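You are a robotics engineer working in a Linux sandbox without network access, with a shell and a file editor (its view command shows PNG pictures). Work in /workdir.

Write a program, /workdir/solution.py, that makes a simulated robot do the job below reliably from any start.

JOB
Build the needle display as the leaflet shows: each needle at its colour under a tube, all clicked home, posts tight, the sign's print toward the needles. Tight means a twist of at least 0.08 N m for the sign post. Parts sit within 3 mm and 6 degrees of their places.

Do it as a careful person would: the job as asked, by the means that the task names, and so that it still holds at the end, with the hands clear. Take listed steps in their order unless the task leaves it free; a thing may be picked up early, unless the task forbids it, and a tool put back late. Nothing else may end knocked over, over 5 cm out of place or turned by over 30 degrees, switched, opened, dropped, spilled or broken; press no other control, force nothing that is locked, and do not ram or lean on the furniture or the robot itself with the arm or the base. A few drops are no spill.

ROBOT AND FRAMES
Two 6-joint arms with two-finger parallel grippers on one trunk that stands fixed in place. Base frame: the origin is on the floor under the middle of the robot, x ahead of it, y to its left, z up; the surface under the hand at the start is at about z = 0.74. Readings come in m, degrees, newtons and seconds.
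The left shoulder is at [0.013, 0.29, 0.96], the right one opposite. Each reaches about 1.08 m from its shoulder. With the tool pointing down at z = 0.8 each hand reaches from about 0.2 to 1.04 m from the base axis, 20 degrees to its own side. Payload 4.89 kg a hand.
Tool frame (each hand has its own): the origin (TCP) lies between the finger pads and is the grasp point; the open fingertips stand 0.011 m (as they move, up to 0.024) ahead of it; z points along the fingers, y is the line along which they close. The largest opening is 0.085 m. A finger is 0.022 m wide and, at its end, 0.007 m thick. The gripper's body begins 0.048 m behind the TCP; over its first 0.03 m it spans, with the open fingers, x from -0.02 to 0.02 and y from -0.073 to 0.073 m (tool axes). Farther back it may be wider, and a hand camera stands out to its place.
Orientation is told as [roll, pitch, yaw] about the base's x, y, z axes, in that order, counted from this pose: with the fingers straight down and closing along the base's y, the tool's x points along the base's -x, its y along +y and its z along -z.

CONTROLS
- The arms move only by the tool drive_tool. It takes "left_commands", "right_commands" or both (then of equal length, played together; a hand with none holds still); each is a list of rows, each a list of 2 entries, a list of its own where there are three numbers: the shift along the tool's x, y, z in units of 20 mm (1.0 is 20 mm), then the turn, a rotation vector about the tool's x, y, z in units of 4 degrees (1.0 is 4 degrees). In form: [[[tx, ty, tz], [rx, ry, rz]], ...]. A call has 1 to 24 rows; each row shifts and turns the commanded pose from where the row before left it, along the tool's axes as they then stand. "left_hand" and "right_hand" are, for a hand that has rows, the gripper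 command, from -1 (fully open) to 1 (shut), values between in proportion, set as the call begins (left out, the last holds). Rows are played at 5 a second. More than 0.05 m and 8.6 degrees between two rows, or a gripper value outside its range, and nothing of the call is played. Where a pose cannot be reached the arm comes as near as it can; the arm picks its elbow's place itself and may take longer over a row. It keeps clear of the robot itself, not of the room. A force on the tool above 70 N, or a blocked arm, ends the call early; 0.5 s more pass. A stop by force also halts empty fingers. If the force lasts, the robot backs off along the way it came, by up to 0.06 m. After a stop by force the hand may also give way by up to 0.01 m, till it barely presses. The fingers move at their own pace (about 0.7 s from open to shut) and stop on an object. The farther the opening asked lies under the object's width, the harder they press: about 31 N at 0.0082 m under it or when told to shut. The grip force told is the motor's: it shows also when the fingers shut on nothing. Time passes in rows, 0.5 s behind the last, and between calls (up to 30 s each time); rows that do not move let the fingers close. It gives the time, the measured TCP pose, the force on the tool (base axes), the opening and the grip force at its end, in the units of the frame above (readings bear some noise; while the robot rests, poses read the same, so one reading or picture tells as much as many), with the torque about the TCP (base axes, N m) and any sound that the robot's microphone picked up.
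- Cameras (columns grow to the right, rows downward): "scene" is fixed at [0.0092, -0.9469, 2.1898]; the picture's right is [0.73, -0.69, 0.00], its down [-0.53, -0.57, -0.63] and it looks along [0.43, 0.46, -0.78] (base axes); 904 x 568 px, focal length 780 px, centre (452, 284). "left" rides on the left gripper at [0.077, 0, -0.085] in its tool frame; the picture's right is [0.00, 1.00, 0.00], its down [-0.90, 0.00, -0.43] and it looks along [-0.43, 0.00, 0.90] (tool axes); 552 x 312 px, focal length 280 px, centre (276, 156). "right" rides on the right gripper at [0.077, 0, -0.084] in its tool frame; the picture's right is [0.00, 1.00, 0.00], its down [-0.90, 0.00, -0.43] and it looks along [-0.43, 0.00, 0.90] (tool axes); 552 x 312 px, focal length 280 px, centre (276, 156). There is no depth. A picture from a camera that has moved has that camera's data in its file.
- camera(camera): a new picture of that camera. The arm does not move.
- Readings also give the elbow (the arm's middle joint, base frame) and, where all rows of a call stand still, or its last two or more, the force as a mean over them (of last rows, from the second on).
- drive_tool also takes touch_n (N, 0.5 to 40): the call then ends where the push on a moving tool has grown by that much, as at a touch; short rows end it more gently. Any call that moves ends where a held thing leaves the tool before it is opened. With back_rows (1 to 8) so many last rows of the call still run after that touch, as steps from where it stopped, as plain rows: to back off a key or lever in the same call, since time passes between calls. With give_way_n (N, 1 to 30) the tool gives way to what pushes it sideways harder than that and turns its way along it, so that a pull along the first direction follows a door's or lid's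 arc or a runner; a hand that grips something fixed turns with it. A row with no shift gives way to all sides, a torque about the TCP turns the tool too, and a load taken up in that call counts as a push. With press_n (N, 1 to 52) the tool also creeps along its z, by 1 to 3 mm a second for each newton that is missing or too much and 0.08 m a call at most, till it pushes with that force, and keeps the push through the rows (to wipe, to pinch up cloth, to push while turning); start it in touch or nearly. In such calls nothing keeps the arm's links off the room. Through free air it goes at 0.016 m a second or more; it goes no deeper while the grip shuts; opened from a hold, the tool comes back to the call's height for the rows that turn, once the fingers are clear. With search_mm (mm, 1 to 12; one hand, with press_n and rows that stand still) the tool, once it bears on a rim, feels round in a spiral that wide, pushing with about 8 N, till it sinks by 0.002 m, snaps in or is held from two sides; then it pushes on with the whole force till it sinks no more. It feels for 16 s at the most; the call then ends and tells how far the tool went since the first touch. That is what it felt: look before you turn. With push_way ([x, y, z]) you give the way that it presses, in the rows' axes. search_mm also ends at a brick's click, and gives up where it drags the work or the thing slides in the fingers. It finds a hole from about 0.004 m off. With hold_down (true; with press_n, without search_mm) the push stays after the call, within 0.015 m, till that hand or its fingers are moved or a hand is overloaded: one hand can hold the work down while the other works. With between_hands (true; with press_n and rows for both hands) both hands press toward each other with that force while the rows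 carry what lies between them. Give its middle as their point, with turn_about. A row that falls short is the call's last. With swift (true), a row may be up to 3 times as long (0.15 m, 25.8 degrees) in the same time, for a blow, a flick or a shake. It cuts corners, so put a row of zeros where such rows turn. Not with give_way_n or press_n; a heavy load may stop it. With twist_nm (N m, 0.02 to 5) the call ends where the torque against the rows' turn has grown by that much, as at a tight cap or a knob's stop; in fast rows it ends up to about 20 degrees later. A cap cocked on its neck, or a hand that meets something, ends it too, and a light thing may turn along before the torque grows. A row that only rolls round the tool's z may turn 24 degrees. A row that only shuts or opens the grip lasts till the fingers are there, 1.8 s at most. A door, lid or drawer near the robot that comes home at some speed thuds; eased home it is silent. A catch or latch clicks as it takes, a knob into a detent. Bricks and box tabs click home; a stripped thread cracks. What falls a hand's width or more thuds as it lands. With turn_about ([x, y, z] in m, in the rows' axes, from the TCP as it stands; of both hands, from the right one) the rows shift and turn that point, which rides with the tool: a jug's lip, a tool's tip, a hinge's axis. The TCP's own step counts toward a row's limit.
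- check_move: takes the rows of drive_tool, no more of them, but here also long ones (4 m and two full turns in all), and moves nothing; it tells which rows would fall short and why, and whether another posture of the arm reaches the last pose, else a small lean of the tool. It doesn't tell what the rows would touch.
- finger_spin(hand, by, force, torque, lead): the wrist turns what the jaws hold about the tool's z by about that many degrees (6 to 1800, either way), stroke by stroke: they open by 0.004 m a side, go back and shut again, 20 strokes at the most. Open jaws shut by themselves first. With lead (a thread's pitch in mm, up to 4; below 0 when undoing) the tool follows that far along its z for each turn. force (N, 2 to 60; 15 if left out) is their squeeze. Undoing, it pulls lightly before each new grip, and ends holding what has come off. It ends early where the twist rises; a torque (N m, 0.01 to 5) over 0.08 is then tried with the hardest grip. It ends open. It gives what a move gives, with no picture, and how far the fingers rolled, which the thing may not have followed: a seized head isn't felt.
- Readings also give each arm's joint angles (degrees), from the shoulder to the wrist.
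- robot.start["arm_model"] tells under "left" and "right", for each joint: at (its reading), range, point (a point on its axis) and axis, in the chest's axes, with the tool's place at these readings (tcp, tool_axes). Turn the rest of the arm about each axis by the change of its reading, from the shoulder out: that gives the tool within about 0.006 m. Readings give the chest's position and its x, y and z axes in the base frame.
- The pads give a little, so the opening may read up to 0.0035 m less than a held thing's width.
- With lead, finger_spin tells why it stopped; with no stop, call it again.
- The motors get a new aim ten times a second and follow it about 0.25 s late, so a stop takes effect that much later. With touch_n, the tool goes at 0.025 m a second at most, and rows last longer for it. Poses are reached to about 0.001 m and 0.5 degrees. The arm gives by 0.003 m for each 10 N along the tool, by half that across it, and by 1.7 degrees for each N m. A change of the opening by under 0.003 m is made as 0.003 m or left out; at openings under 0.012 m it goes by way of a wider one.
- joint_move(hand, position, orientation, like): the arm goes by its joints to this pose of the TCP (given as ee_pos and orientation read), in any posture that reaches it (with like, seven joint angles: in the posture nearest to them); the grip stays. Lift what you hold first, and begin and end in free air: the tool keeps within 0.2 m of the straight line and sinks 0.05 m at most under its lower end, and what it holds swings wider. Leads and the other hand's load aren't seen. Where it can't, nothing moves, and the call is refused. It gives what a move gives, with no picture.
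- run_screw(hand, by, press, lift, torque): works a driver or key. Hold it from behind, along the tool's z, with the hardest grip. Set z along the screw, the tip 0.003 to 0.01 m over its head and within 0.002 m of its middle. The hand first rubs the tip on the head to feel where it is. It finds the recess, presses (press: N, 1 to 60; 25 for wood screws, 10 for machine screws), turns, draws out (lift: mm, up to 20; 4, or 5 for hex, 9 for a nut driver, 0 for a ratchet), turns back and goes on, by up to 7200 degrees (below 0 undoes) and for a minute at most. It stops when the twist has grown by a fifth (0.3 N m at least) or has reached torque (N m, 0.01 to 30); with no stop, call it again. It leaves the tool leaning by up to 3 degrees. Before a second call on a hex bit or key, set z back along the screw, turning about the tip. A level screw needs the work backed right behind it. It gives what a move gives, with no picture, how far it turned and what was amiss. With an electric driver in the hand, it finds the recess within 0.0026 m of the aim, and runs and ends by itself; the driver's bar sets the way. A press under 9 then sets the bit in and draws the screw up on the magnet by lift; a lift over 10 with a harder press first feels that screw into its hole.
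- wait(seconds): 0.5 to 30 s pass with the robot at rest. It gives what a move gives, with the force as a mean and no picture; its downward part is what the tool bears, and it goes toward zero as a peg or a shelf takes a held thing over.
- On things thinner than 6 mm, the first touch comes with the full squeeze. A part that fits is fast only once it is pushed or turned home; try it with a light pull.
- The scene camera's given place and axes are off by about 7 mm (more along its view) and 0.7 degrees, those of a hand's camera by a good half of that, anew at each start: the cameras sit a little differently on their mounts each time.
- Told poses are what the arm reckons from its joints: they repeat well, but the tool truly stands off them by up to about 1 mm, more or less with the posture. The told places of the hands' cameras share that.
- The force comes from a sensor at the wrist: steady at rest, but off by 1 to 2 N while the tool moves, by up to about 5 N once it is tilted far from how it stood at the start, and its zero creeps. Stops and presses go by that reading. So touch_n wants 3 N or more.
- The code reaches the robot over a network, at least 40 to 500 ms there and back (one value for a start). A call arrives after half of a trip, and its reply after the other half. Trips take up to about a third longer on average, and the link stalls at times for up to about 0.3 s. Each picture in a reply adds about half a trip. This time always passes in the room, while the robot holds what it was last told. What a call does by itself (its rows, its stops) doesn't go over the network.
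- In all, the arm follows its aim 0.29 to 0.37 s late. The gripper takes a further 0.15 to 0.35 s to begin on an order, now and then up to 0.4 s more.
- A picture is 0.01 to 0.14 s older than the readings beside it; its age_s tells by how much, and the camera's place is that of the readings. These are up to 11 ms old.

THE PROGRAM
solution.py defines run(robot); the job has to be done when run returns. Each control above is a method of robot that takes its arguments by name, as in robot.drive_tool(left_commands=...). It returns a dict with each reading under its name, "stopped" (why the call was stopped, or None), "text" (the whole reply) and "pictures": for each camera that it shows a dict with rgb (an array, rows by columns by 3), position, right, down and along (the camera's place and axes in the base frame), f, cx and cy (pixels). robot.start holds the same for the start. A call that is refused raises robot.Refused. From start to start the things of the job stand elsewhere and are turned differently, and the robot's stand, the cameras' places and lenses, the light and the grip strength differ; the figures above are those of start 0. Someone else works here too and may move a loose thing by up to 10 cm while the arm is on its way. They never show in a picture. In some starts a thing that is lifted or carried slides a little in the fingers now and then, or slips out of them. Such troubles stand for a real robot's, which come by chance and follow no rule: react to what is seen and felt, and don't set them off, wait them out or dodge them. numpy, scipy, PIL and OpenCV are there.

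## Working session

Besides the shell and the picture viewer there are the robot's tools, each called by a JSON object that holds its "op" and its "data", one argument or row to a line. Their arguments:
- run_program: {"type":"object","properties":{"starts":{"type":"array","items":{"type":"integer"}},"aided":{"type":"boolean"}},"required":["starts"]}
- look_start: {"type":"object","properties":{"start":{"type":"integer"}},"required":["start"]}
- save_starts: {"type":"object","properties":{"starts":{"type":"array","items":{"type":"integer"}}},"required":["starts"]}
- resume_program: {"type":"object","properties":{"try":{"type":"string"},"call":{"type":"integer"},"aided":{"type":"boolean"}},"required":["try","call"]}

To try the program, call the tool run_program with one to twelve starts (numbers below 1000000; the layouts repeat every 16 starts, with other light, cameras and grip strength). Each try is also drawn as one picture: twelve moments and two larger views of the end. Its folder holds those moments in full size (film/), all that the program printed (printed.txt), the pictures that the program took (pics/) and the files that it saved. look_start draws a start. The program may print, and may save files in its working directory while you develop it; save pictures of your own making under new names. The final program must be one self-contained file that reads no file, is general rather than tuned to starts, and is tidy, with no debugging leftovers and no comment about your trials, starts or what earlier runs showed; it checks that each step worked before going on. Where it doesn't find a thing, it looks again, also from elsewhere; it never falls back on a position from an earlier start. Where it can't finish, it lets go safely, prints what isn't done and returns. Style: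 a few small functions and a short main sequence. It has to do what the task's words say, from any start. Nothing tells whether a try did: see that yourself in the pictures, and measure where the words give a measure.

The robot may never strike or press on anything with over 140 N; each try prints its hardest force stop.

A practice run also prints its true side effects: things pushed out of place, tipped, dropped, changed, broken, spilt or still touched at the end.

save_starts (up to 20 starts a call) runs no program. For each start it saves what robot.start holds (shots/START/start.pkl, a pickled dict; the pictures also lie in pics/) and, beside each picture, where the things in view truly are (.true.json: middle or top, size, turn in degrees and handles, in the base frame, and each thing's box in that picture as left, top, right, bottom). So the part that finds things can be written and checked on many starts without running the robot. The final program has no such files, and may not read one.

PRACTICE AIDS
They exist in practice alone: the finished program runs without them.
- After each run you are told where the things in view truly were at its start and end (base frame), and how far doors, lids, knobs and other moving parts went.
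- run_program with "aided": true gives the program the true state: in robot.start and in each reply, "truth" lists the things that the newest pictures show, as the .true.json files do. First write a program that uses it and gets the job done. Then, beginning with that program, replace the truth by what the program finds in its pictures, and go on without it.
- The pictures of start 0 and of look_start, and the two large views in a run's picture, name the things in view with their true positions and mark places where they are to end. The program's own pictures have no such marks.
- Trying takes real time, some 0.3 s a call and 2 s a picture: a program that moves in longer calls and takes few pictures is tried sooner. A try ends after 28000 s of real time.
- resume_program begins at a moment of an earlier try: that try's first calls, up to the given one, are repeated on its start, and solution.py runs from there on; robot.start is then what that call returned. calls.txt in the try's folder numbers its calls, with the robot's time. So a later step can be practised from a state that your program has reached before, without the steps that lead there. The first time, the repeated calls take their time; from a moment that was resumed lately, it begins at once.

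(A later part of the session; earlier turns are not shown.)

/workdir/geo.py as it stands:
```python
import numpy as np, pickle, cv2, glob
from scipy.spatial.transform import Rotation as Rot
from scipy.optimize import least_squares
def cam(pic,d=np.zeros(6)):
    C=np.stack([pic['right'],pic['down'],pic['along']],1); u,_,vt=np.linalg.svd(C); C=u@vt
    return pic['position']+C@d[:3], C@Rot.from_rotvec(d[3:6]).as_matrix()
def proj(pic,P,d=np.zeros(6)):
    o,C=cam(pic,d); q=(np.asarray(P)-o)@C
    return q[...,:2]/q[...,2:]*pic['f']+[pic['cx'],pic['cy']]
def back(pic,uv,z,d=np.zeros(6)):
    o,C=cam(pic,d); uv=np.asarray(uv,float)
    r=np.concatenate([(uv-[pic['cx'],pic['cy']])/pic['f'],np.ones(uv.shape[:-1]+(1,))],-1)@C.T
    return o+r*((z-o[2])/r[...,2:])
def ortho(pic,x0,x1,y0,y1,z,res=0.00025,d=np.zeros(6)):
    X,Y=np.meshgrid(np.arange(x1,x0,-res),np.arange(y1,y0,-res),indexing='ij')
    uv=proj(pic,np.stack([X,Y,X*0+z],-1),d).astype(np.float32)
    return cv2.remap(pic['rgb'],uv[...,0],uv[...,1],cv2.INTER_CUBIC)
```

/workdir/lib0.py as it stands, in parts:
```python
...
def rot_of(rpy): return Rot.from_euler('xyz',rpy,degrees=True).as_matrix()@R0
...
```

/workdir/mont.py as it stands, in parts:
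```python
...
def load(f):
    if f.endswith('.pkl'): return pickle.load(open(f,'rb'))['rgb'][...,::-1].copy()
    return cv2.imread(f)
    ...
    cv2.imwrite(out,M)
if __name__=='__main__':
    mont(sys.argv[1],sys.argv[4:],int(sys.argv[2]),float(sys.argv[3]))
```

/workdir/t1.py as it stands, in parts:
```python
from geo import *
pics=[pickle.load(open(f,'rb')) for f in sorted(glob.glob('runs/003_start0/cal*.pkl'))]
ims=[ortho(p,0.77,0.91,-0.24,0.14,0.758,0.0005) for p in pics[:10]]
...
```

View /workdir/view/a.png

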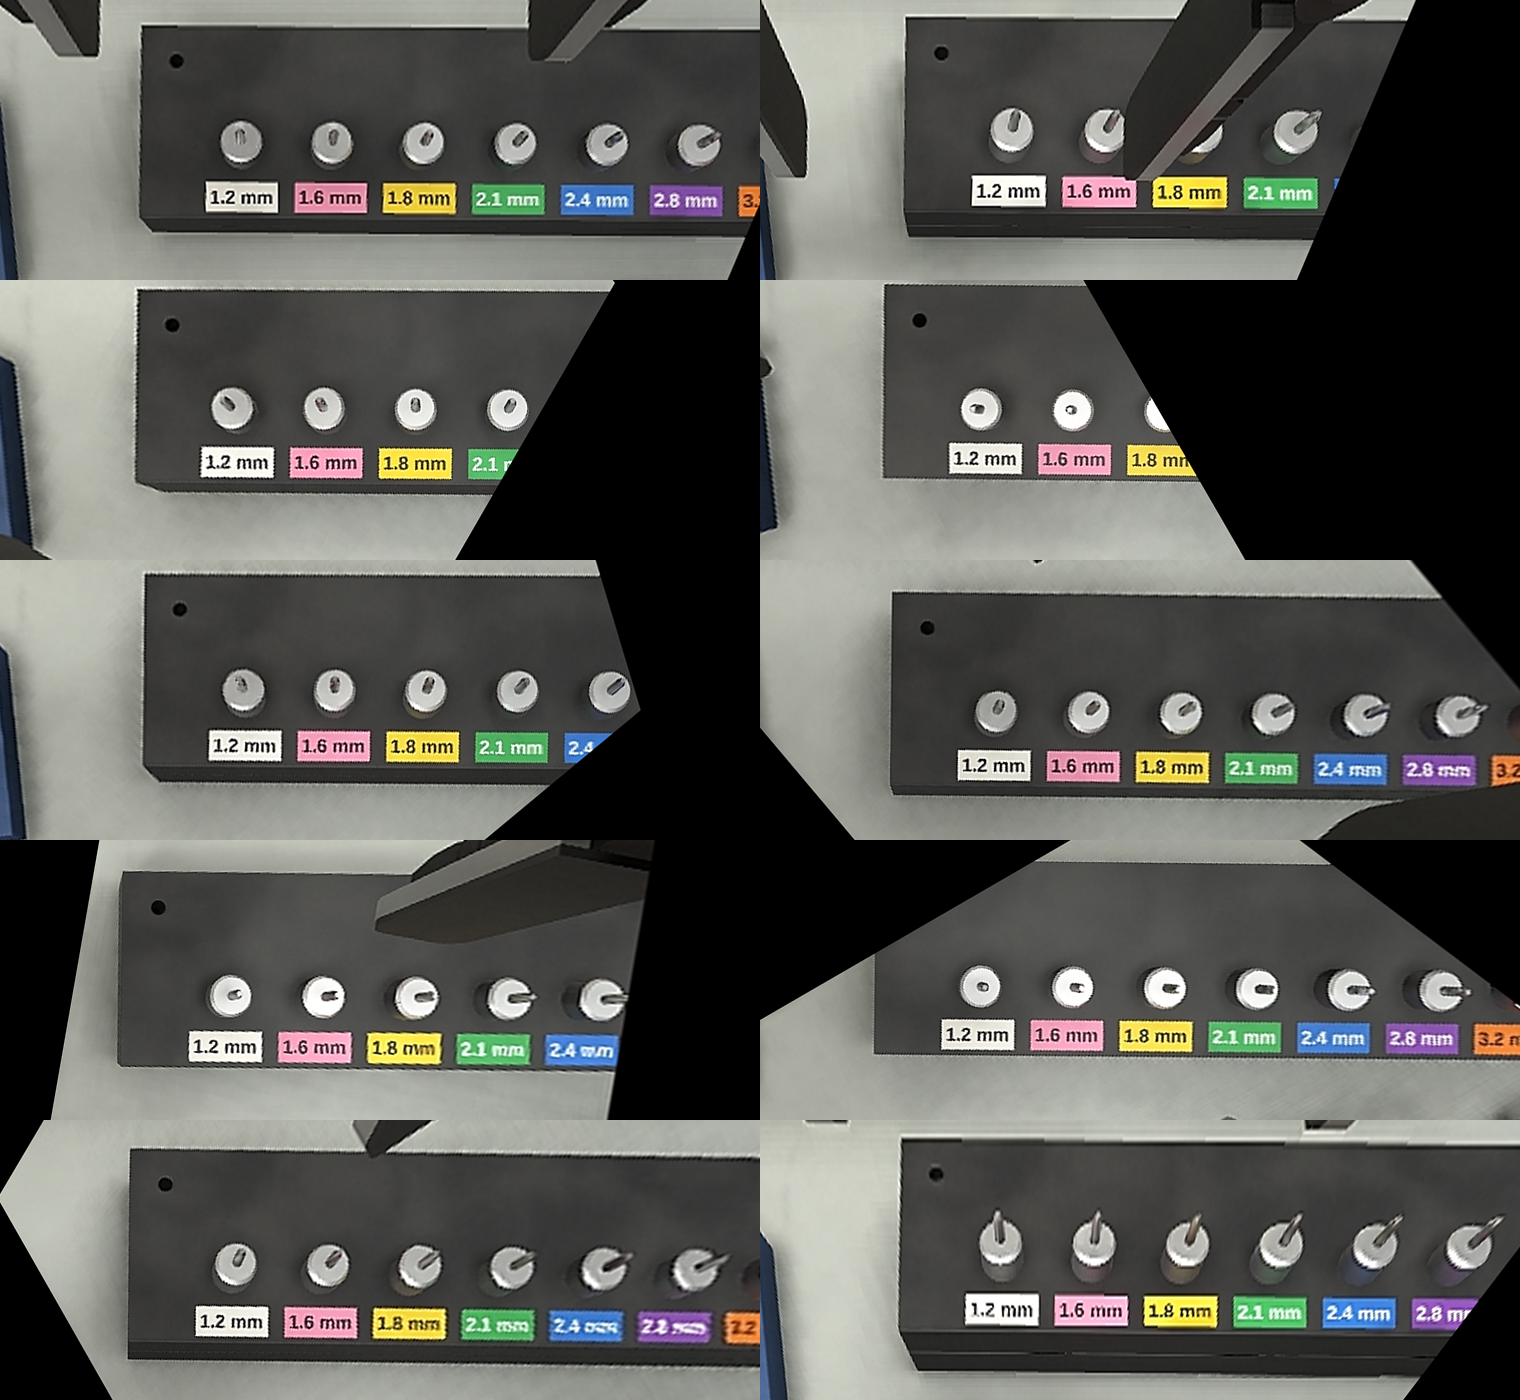

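```bash
cd /workdir; cat > t2.py <<'EOF'
from geo import *
from scipy import ndimage
HUES={'pink':335,'yellow':50,'green':135,'blue':213,'purple':278,'orange':24}
ORDER=['white','pink','yellow','green','blue','purple','orange']
def colour_name(rgb):
    h,s,v=cv2.cvtColor(np.float32([[rgb]])/255,cv2.COLOR_RGB2HSV)[0,0]
    if s<0.2: return 'white'
    return min(HUES,key=lambda k:abs((HUES[k]-h+180)%360-180))
def sample(pic,img,P,d):
    uv=proj(pic,P,d); return ndimage.map_coordinates(img,[uv[...,1],uv[...,0]],order=1,cval=np.nan)
def labels(pic,d=np.zeros(6),z=0.758):
    rgb=pic['rgb'].astype(np.float32); sc=2*rgb.max(2)-rgb.min(2); out={}
    for thr in (170,140,110,200,85):
        for c in cv2.findContours((sc>thr).astype(np.uint8),cv2.RETR_LIST,cv2.CHAIN_APPROX_SIMPLE)[0]:
            c=c[:,0]
            if len(c)<4 or c.min()<3 or c[:,0].max()>548 or c[:,1].max()>308: continue
            P=back(pic,c,z,d)[:,:2].astype(np.float32)*1000
            (x,y),(w,h),a=cv2.minAreaRect(P)
            if w<h: w,h,a=h,w,a+90
            if not(33<w<40 and 11.5<h<17.5) or cv2.contourArea(P)<0.78*w*h: continue
            m=np.zeros(sc.shape,np.uint8); cv2.fillPoly(m,[c],1)
            name=colour_name(np.median(rgb[m>0],0))
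            out.setdefault(name,(np.array([x/1000,y/1000,z]),np.radians(a)))
    res={}
    for name,(c,a) in out.items():
        u=np.array([np.cos(a),np.sin(a),0]); v=np.array([-u[1],u[0],0]); size=[]
        s=np.linspace(-0.003,0.003,25)
        for e,o,half,span in ((u,v,0.018,0.005),(v,u,0.007,0.015)):
            ed=[]
            for sg in (1,-1):
                P=c+sg*(half+s)[:,None,None]*e+np.linspace(-span,span,21)[None,:,None]*o
                pr=np.nanmean(sample(pic,rgb.sum(2),P,d),1); g=np.clip(-np.gradient(pr),0,None)**2
                ed.append(half+(g*s).sum()/g.sum())
            c=c+e*(ed[0]-ed[1])/2; size.append(sum(ed))
        res[name]=(proj(pic,c,d),size)
    return res
if __name__=='__main__':
    pics=[pickle.load(open(f,'rb')) for f in sorted(glob.glob('runs/003_start0/cal*.pkl'))]
    pics+=[pickle.load(open('runs/002_start0/%s.pkl'%n,'rb')) for n in ('leaf','base_top','base_near','base_side')]
    obs=[]
    for k,p in enumerate(pics):
        L=labels(p); print(k,{n:np.round(np.array(v[1])*1000,1).tolist() for n,v in L.items()})
        obs+=[(k,ORDER.index(n),v[0]) for n,v in L.items()]
    def res(x):
        d=x[:6]; r=[]
        for k,i,uv in obs:
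            P=x[6:9]+(3-i)*x[10]*np.array([-np.sin(x[9]),np.cos(x[9]),0])
            p=dict(pics[k]); p['f']*=x[11]; 
            q=proj(p,P,d)-[276,156]; q=q*(1+x[12]*(q@q)/280**2)+[276,156]
            r+=list(q-uv)
        return np.array(r+[(x[11]-1)*W,x[12]*W])
    for W in (1e4,1):
        s=least_squares(res,[0]*6+[0.81,-0.05,0.758,0,0.044,1,0],x_scale='jac'); r=s.fun[:-2].reshape(-1,2)
        print(np.round(s.x,5),r.std())
        print(np.round(np.sqrt(np.diag(np.linalg.inv(s.jac.T@s.jac)))*r.std(),5))
    for k in range(len(pics)):
        rr=r[[o[0]==k for o in obs]]
        if len(rr): print(k,np.round(rr.mean(0),2),np.round(rr.std(0),2))
EOF
python3 t2.py
```

```text
0 {'white': [36.0, 15.0], 'pink': [35.8, 14.8], 'yellow': [36.1, 14.9], 'green': [35.1, 15.3], 'blue': [35.1, 14.8], 'purple': [35.0, 15.0]}
1 {'white': [36.7, 15.2], 'pink': [36.8, 15.1], 'yellow': [36.9, 15.1], 'green': [35.8, 14.8]}
2 {'white': [36.1, 15.1], 'pink': [36.1, 15.0], 'yellow': [36.3, 15.0]}
3 {'white': [36.2, 15.0], 'pink': [36.2, 15.0]}
4 {'white': [36.1, 15.0], 'pink': [36.1, 15.0], 'yellow': [36.2, 15.0], 'green': [35.1, 14.9]}
5 {'purple': [34.4, 15.0], 'blue': [34.9, 15.0], 'green': [35.3, 15.0], 'yellow': [36.3, 15.1], 'pink': [36.3, 15.0], 'white': [36.3, 15.0]}
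6 {'green': [35.3, 15.1], 'yellow': [36.4, 15.2], 'pink': [36.4, 15.2], 'white': [36.4, 15.2]}
7 {'purple': [34.6, 15.0], 'blue': [34.9, 15.0], 'green': [35.1, 15.0], 'yellow': [36.2, 15.0], 'pink': [36.2, 15.0], 'white': [36.3, 15.1]}
8 {'orange': [36.1, 15.0], 'purple': [34.1, 14.9], 'blue': [34.3, 15.0], 'green': [35.1, 14.9], 'yellow': [36.2, 15.1], 'pink': [36.1, 15.0], 'white': [36.2, 15.0]}
9 {'white': [36.6, 15.6], 'pink': [36.5, 14.8], 'yellow': [36.5, 14.9], 'green': [35.6, 15.1], 'blue': [35.1, 14.8]}
10 {'white': [36.2, 14.6], 'pink': [35.9, 15.2], 'yellow': [36.1, 15.1], 'green': [35.2, 15.0], 'blue': [35.1, 15.2]}
11 {'white': [35.2, 14.7], 'pink': [35.6, 14.8], 'yellow': [35.4, 14.5], 'green': [34.8, 14.8], 'blue': [34.5, 14.3], 'purple': [34.3, 14.7]}
12 {'white': [35.7, 14.6], 'pink': [35.7, 14.9], 'yellow': [35.8, 14.7], 'green': [34.4, 15.2], 'blue': [34.0, 14.6], 'purple': [34.8, 15.2], 'orange': [35.8, 14.4]}
13 {'white': [37.3, 15.2], 'pink': [37.2, 15.5], 'yellow': [37.3, 15.3]}
14 {'white': [37.8, 15.2], 'pink': [37.7, 15.1], 'yellow': [37.7, 15.1], 'orange': [36.7, nan]}/workdir/t2.py:33: RuntimeWarning: invalid value encountered in scalar divide
  ed.append(half+(g*s).sum()/g.sum())
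Traceback (most recent call last):
  File "/workdir/t2.py", line 53, in <module>
    s=least_squares(res,[0]*6+[0.81,-0.05,0.758,0,0.044,1,0],x_scale='jac'); r=s.fun[:-2].reshape(-1,2)
ValueError: Residuals are not finite in the initial point.
```

```bash
cd /workdir; python3 - <<'EOF'
s=open('t2.py').read()
s=s.replace("(np.array([x/1000,y/1000,z]),np.radians(a)))","(np.array([x/1000,y/1000,z]),np.radians(a),np.median(rgb[m>0],0)))")
s=s.replace("for name,(c,a) in","for name,(c,a,col) in").replace("(v,u,0.007,0.015)","(v,u,0.0075,0.015)")
s=s.replace("""pr=np.nanmean(sample(pic,rgb.sum(2),P,d),1); g=np.clip(-np.gradient(pr),0,None)**2
                ed.append(half+(g*s).sum()/g.sum())""","""pr=np.mean(sample(pic,rgb[...,col.argmax()],P,d),1); lev=(col.max()+pr[-4:].mean())/2
                i=np.nonzero(pr>lev)[0]
                ed.append(half+s[i[-1]]+(s[1]-s[0])*(pr[i[-1]]-lev)/(pr[i[-1]]-pr[i[-1]+1]) if len(i) and i[-1]<24 else np.nan)""")
s=s.replace("res[name]=(proj","if np.isfinite(c).all(): res[name]=(proj").replace("print(k,{n","k<3 and print(k,{n")
open('t2.py','w').write(s)
EOF
python3 t2.py
```

```text
0 {'white': [36.0, 14.9], 'pink': [36.0, 14.9], 'yellow': [36.1, 15.0], 'green': [36.1, 15.0], 'blue': [36.3, 15.0], 'purple': [36.3, 15.0]}
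1 {'white': [36.6, 15.1], 'pink': [36.8, 15.1], 'yellow': [36.9, 15.1], 'green': [36.8, 15.2]}
2 {'white': [36.0, 15.0], 'pink': [36.1, 14.9], 'yellow': [36.2, 15.0]}
[ 0.00559  0.00191  0.00658 -0.0063   0.00574 -0.00693  0.81285 -0.10127
  0.76491 -0.0011   0.04211  1.       0.     ] 0.17085619624227646
[8.0e-05 9.0e-05 8.0e-05 3.4e-04 3.2e-04 2.9e-04 4.0e-05 4.0e-05 8.0e-05
 3.8e-04 2.0e-05 2.0e-05 2.0e-05]
[ 0.00574  0.002    0.00552 -0.00612  0.00516 -0.00684  0.81283 -0.1012
  0.76501 -0.00125  0.04208  1.00464  0.00107] 0.1543219129105484
[7.0e-05 8.0e-05 2.0e-04 3.2e-04 3.1e-04 2.6e-04 4.0e-05 4.0e-05 8.0e-05
 3.5e-04 2.0e-05 8.8e-04 7.0e-04]
0 [-0.06 -0.05] [0.05 0.11]
1 [ 0.19 -0.04] [0.09 0.15]
2 [-0.26 -0.06] [0.08 0.07]
3 [0.35 0.08] [0.01 0.03]
4 [-0.13  0.09] [0.07 0.04]
5 [ 0.06 -0.06] [0.11 0.06]
6 [ 0.28 -0.03] [0.02 0.04]
7 [-0.19  0.01] [0.03 0.07]
8 [-0.07  0.13] [0.09 0.02]
9 [ 0.26 -0.07] [0.11 0.09]
10 [-0.06  0.13] [0.06 0.08]
11 [0.06 0.04] [0.09 0.1 ]
12 [ 0.04 -0.03] [0.2  0.05]
13 [-0.24 -0.11] [0.11 0.04]
14 [-0.05 -0.  ] [0.16 0.09]
```

```bash
cd /workdir; cat > t3.py <<'EOF'
from geo import *
d=np.array([0.00559,0.00191,0.00658,-0.0063,0.00574,-0.00693])
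def L(n): return pickle.load(open(n,'rb'))
def grid(im,x1,y1,res,step=0.005):
    im=im.copy()
    for k in range(0,200):
        p=int(round(k*step/res))
        if p<im.shape[0]: im[p,::4]=(0,255,0) if k%2==0 else (0,120,255)
        if p<im.shape[1]: im[::4,p]=(0,255,0) if k%2==0 else (0,120,255)
    return im
def vert(pic,c,z0,z1,w,res=0.0001,d=d):
    o,C=cam(pic,d); v=np.array([c[0]-o[0],c[1]-o[1],0]); v/=np.linalg.norm(v); u=np.cross(v,[0,0,1])
    Z,U=np.meshgrid(np.arange(z1,z0,-res),np.arange(-w,w,res),indexing='ij')
    uv=proj(pic,np.array([c[0],c[1],0])+U[...,None]*u+Z[...,None]*[0,0,1],d).astype(np.float32)
    return cv2.remap(pic['rgb'],uv[...,0],uv[...,1],cv2.INTER_CUBIC)
if __name__=='__main__':
    res=0.0002
    row=[grid(ortho(L('runs/003_start0/cal%02d.pkl'%k),0.80,0.90,-0.005,0.085,z,res,d),0,0,res) for k,z in ((3,0.765),(1,0.765),(1,0.773),(9,0.773))]
    top=np.hstack(row)
    row=[grid(vert(L('runs/002_start0/base_side.pkl'),(0.8378,0.0248),0.755,0.815,0.015),0,0,0.0001),grid(vert(L('runs/003_start0/cal09.pkl'),(0.8378,0.0248),0.755,0.815,0.015),0,0,0.0001)]
    for c in ((0.787,0.214),(0.781,0.259),(0.776,0.304),(0.84,0.243)):
        row.append(grid(vert(L('runs/002_start0/rack_side.pkl'),c,0.75,0.81,0.015),0,0,0.0001))
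    bot=np.hstack(row); w=min(top.shape[1],bot.shape[1])
    cv2.imwrite('view/a.png',np.vstack([top[:,:w],bot[:,:w]])[...,::-1])
EOF
python3 t3.py
```

```text
Traceback (most recent call last):
  File "/workdir/t3.py", line 23, in <module>
    bot=np.hstack(row); w=min(top.shape[1],bot.shape[1])
ValueError: all the input array dimensions except for the concatenation axis must match exactly, but along dimension 0, the array at index 0 has size 600 and the array at index 2 has size 601
```

View /workdir/view/a.png

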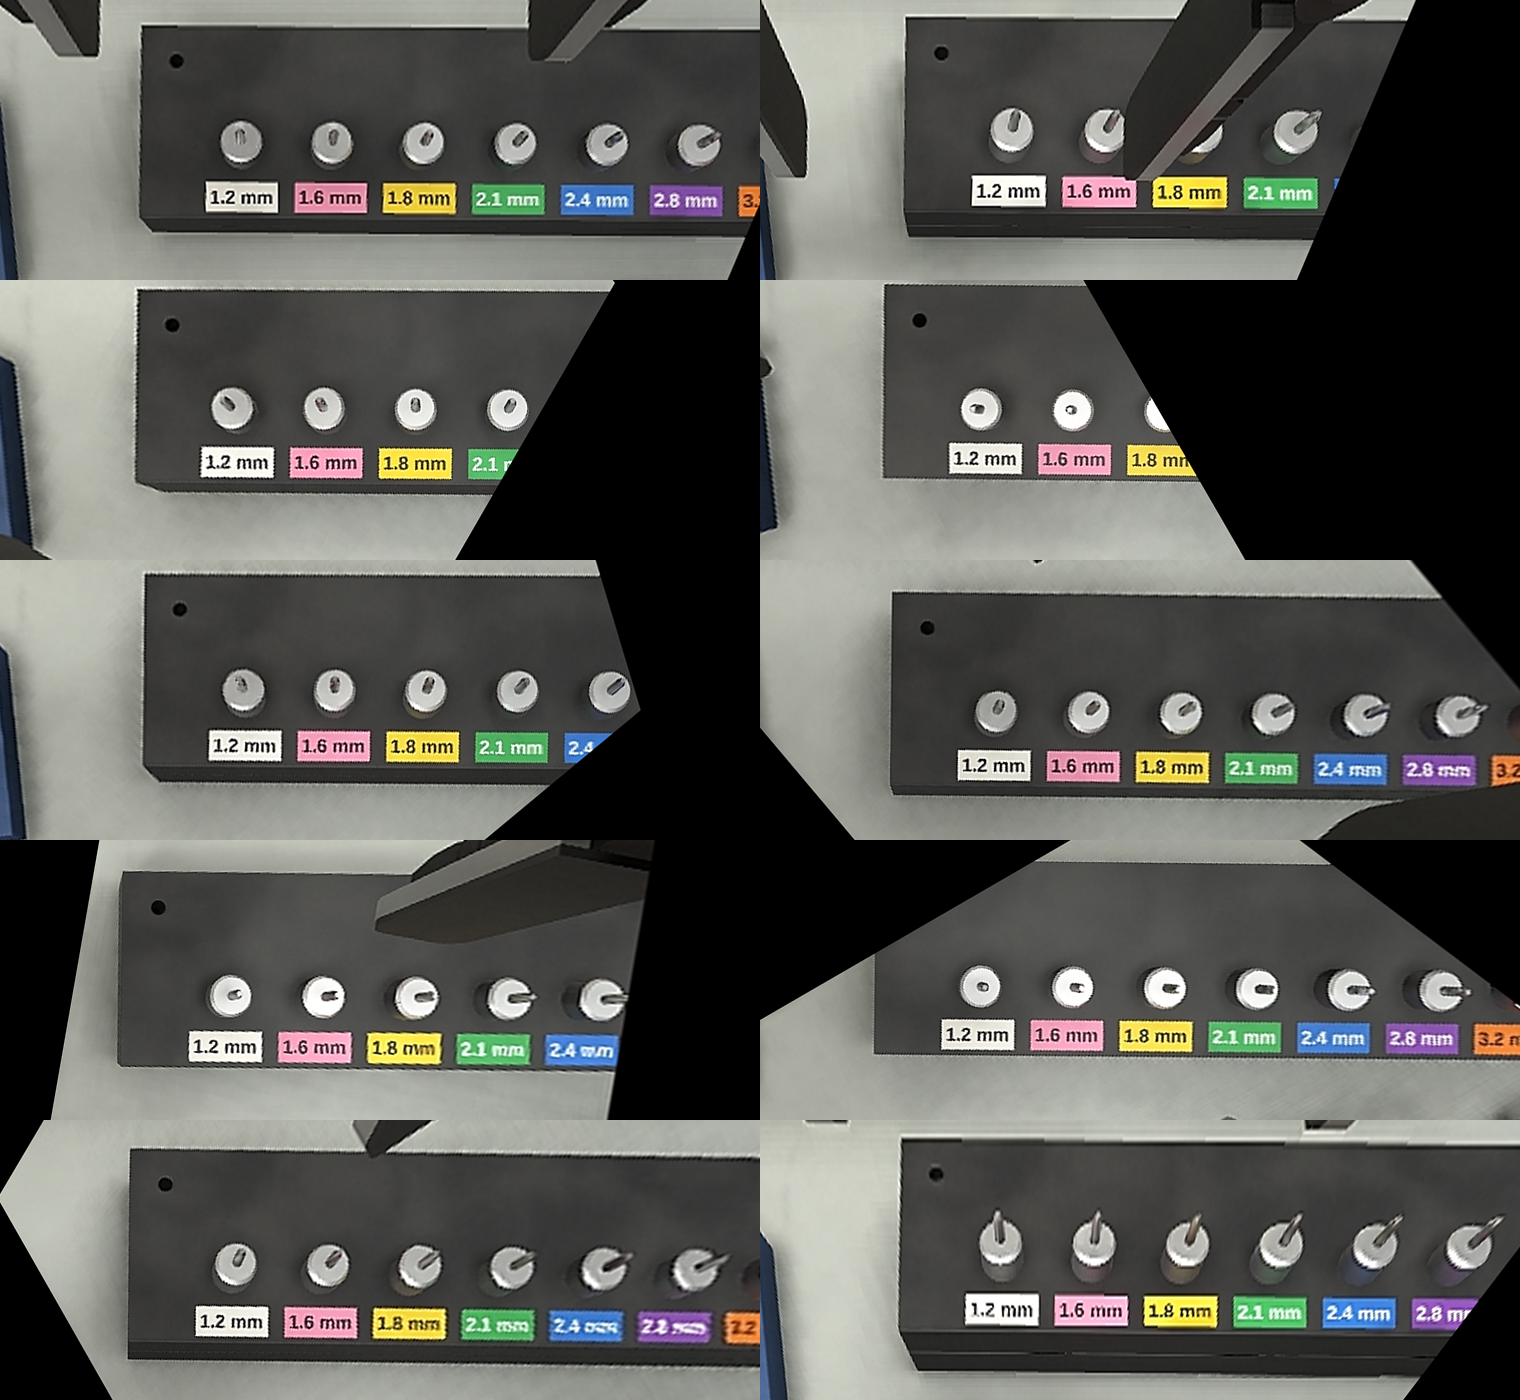

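```bash
cd /workdir; sed -i 's/bot=np.hstack(row)/bot=np.hstack([r[:600] for r in row])/' t3.py; python3 t3.py && echo ok
```

```text
ok
```

View /workdir/view/a.png

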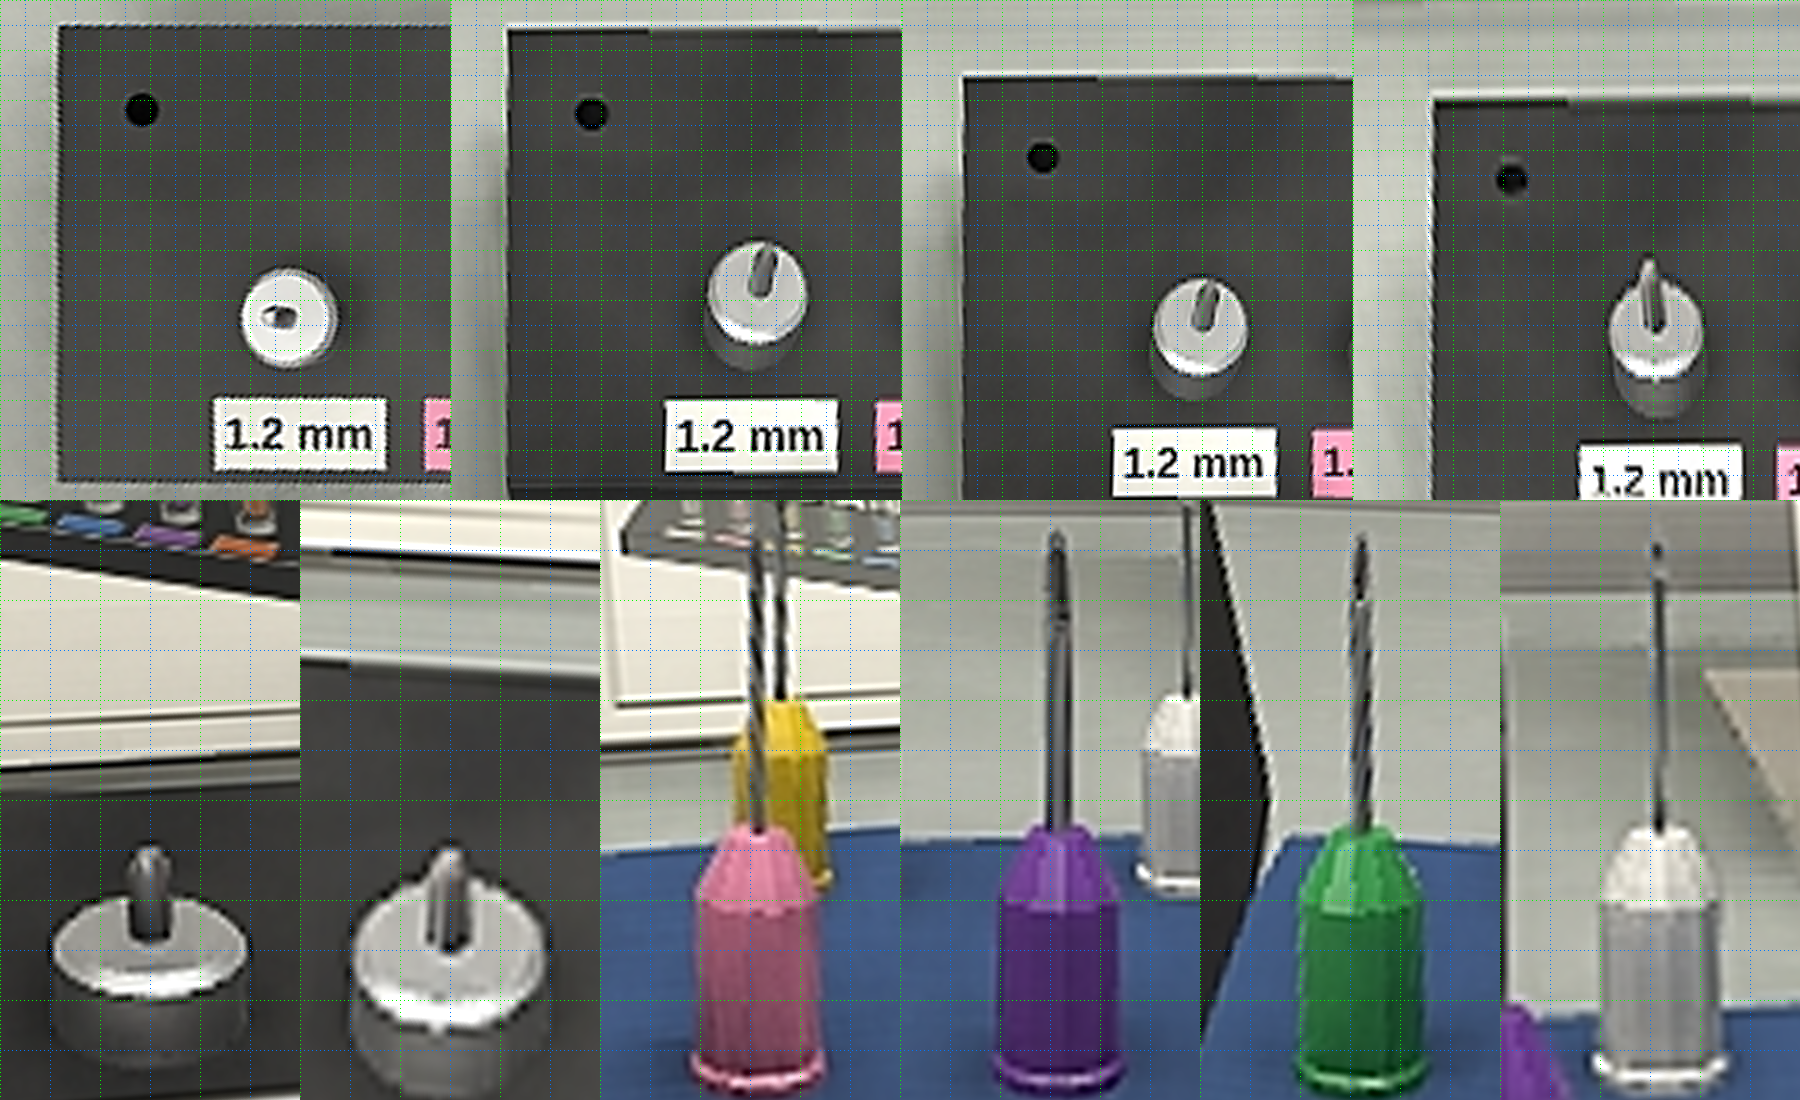

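```bash
cd /workdir
cat > t4.py <<'EOF'
from t3 import *
ims=[]
for n,ax in (('grip0',0),('grip1',1),('grip2',1)):
    p=L('runs/003_start0/%s.pkl'%n); t,R=p['other']; res=0.0005
    Z,U=np.meshgrid(np.arange(0.03,-0.23,-res),np.arange(-0.11,0.11,res),indexing='ij')
    uv=proj(p,t+U[...,None]*R[:,ax]+Z[...,None]*R[:,2],d).astype(np.float32)
    im=cv2.remap(p['rgb'],uv[...,0],uv[...,1],cv2.INTER_CUBIC); im=(255*(im/255)**0.6).astype(np.uint8)
    ims.append(grid(im,0,0,res,0.01))
cv2.imwrite('view/a.png',np.hstack(ims)[...,::-1])
import pickle
def joints(side,p,R):
    m=np.array([1,1 if side=='right' else -1,1]); p=p*m; x=R[:,0]*m; z=R[:,2]*m
    w=p-0.242*z-[0.06,-0.42,0.96]
    q1=np.arctan2(w[1],w[0])-np.arcsin(0.134/np.hypot(w[0],w[1]))
    e=np.array([np.cos(q1),np.sin(q1),0]); n=np.array([-e[1],e[0],0])
    a=np.cross(z,n); a/=np.linalg.norm(a); w=w-0.1*a; r,h=w@e,w[2]
    q4=np.arccos((r*r+h*h-0.425**2-0.392**2)/(2*0.425*0.392))
    q2=np.arctan2(r,h)-np.arctan2(0.392*np.sin(q4),0.425+0.392*np.cos(q4))
    q5=q2+q4+np.arctan2(a[2],a@e); q6=np.arccos(z@n); q7=np.arctan2(np.cross(-a,x)@z,-a@x)
    return np.degrees([q1,q2,q4,q5,q6,q7]).round(1)
from lib0 import rot_of
print(joints('left',np.array([0.7997, 0.2496, 0.9502]),rot_of([0,24.9,0])),[2.4, 59.9, 24.5, 59.4, 88.9, 2.2])
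print(joints('right',np.array([0.6246, -0.4141, 1.0511]),rot_of([0.1,0,-0.1])),[-13.2, 9.0, 93.8, 102.8, 89.9, -13.1])
print(joints('left',np.array([0.5511, 0.101, 1.0155]),rot_of([0,0,0])),[19.8, 13.0, 94.3, 107.3, 90.0, 19.8])
EOF
python3 t4.py
```

```text
[ 2.5 59.8 24.7 59.6 89.   2.2] [2.4, 59.9, 24.5, 59.4, 88.9, 2.2]
[-13.2   9.   93.8 102.8  89.9 -13.1] [-13.2, 9.0, 93.8, 102.8, 89.9, -13.1]
[ 19.8  13.   94.3 107.3  90.   19.8] [19.8, 13.0, 94.3, 107.3, 90.0, 19.8]
```

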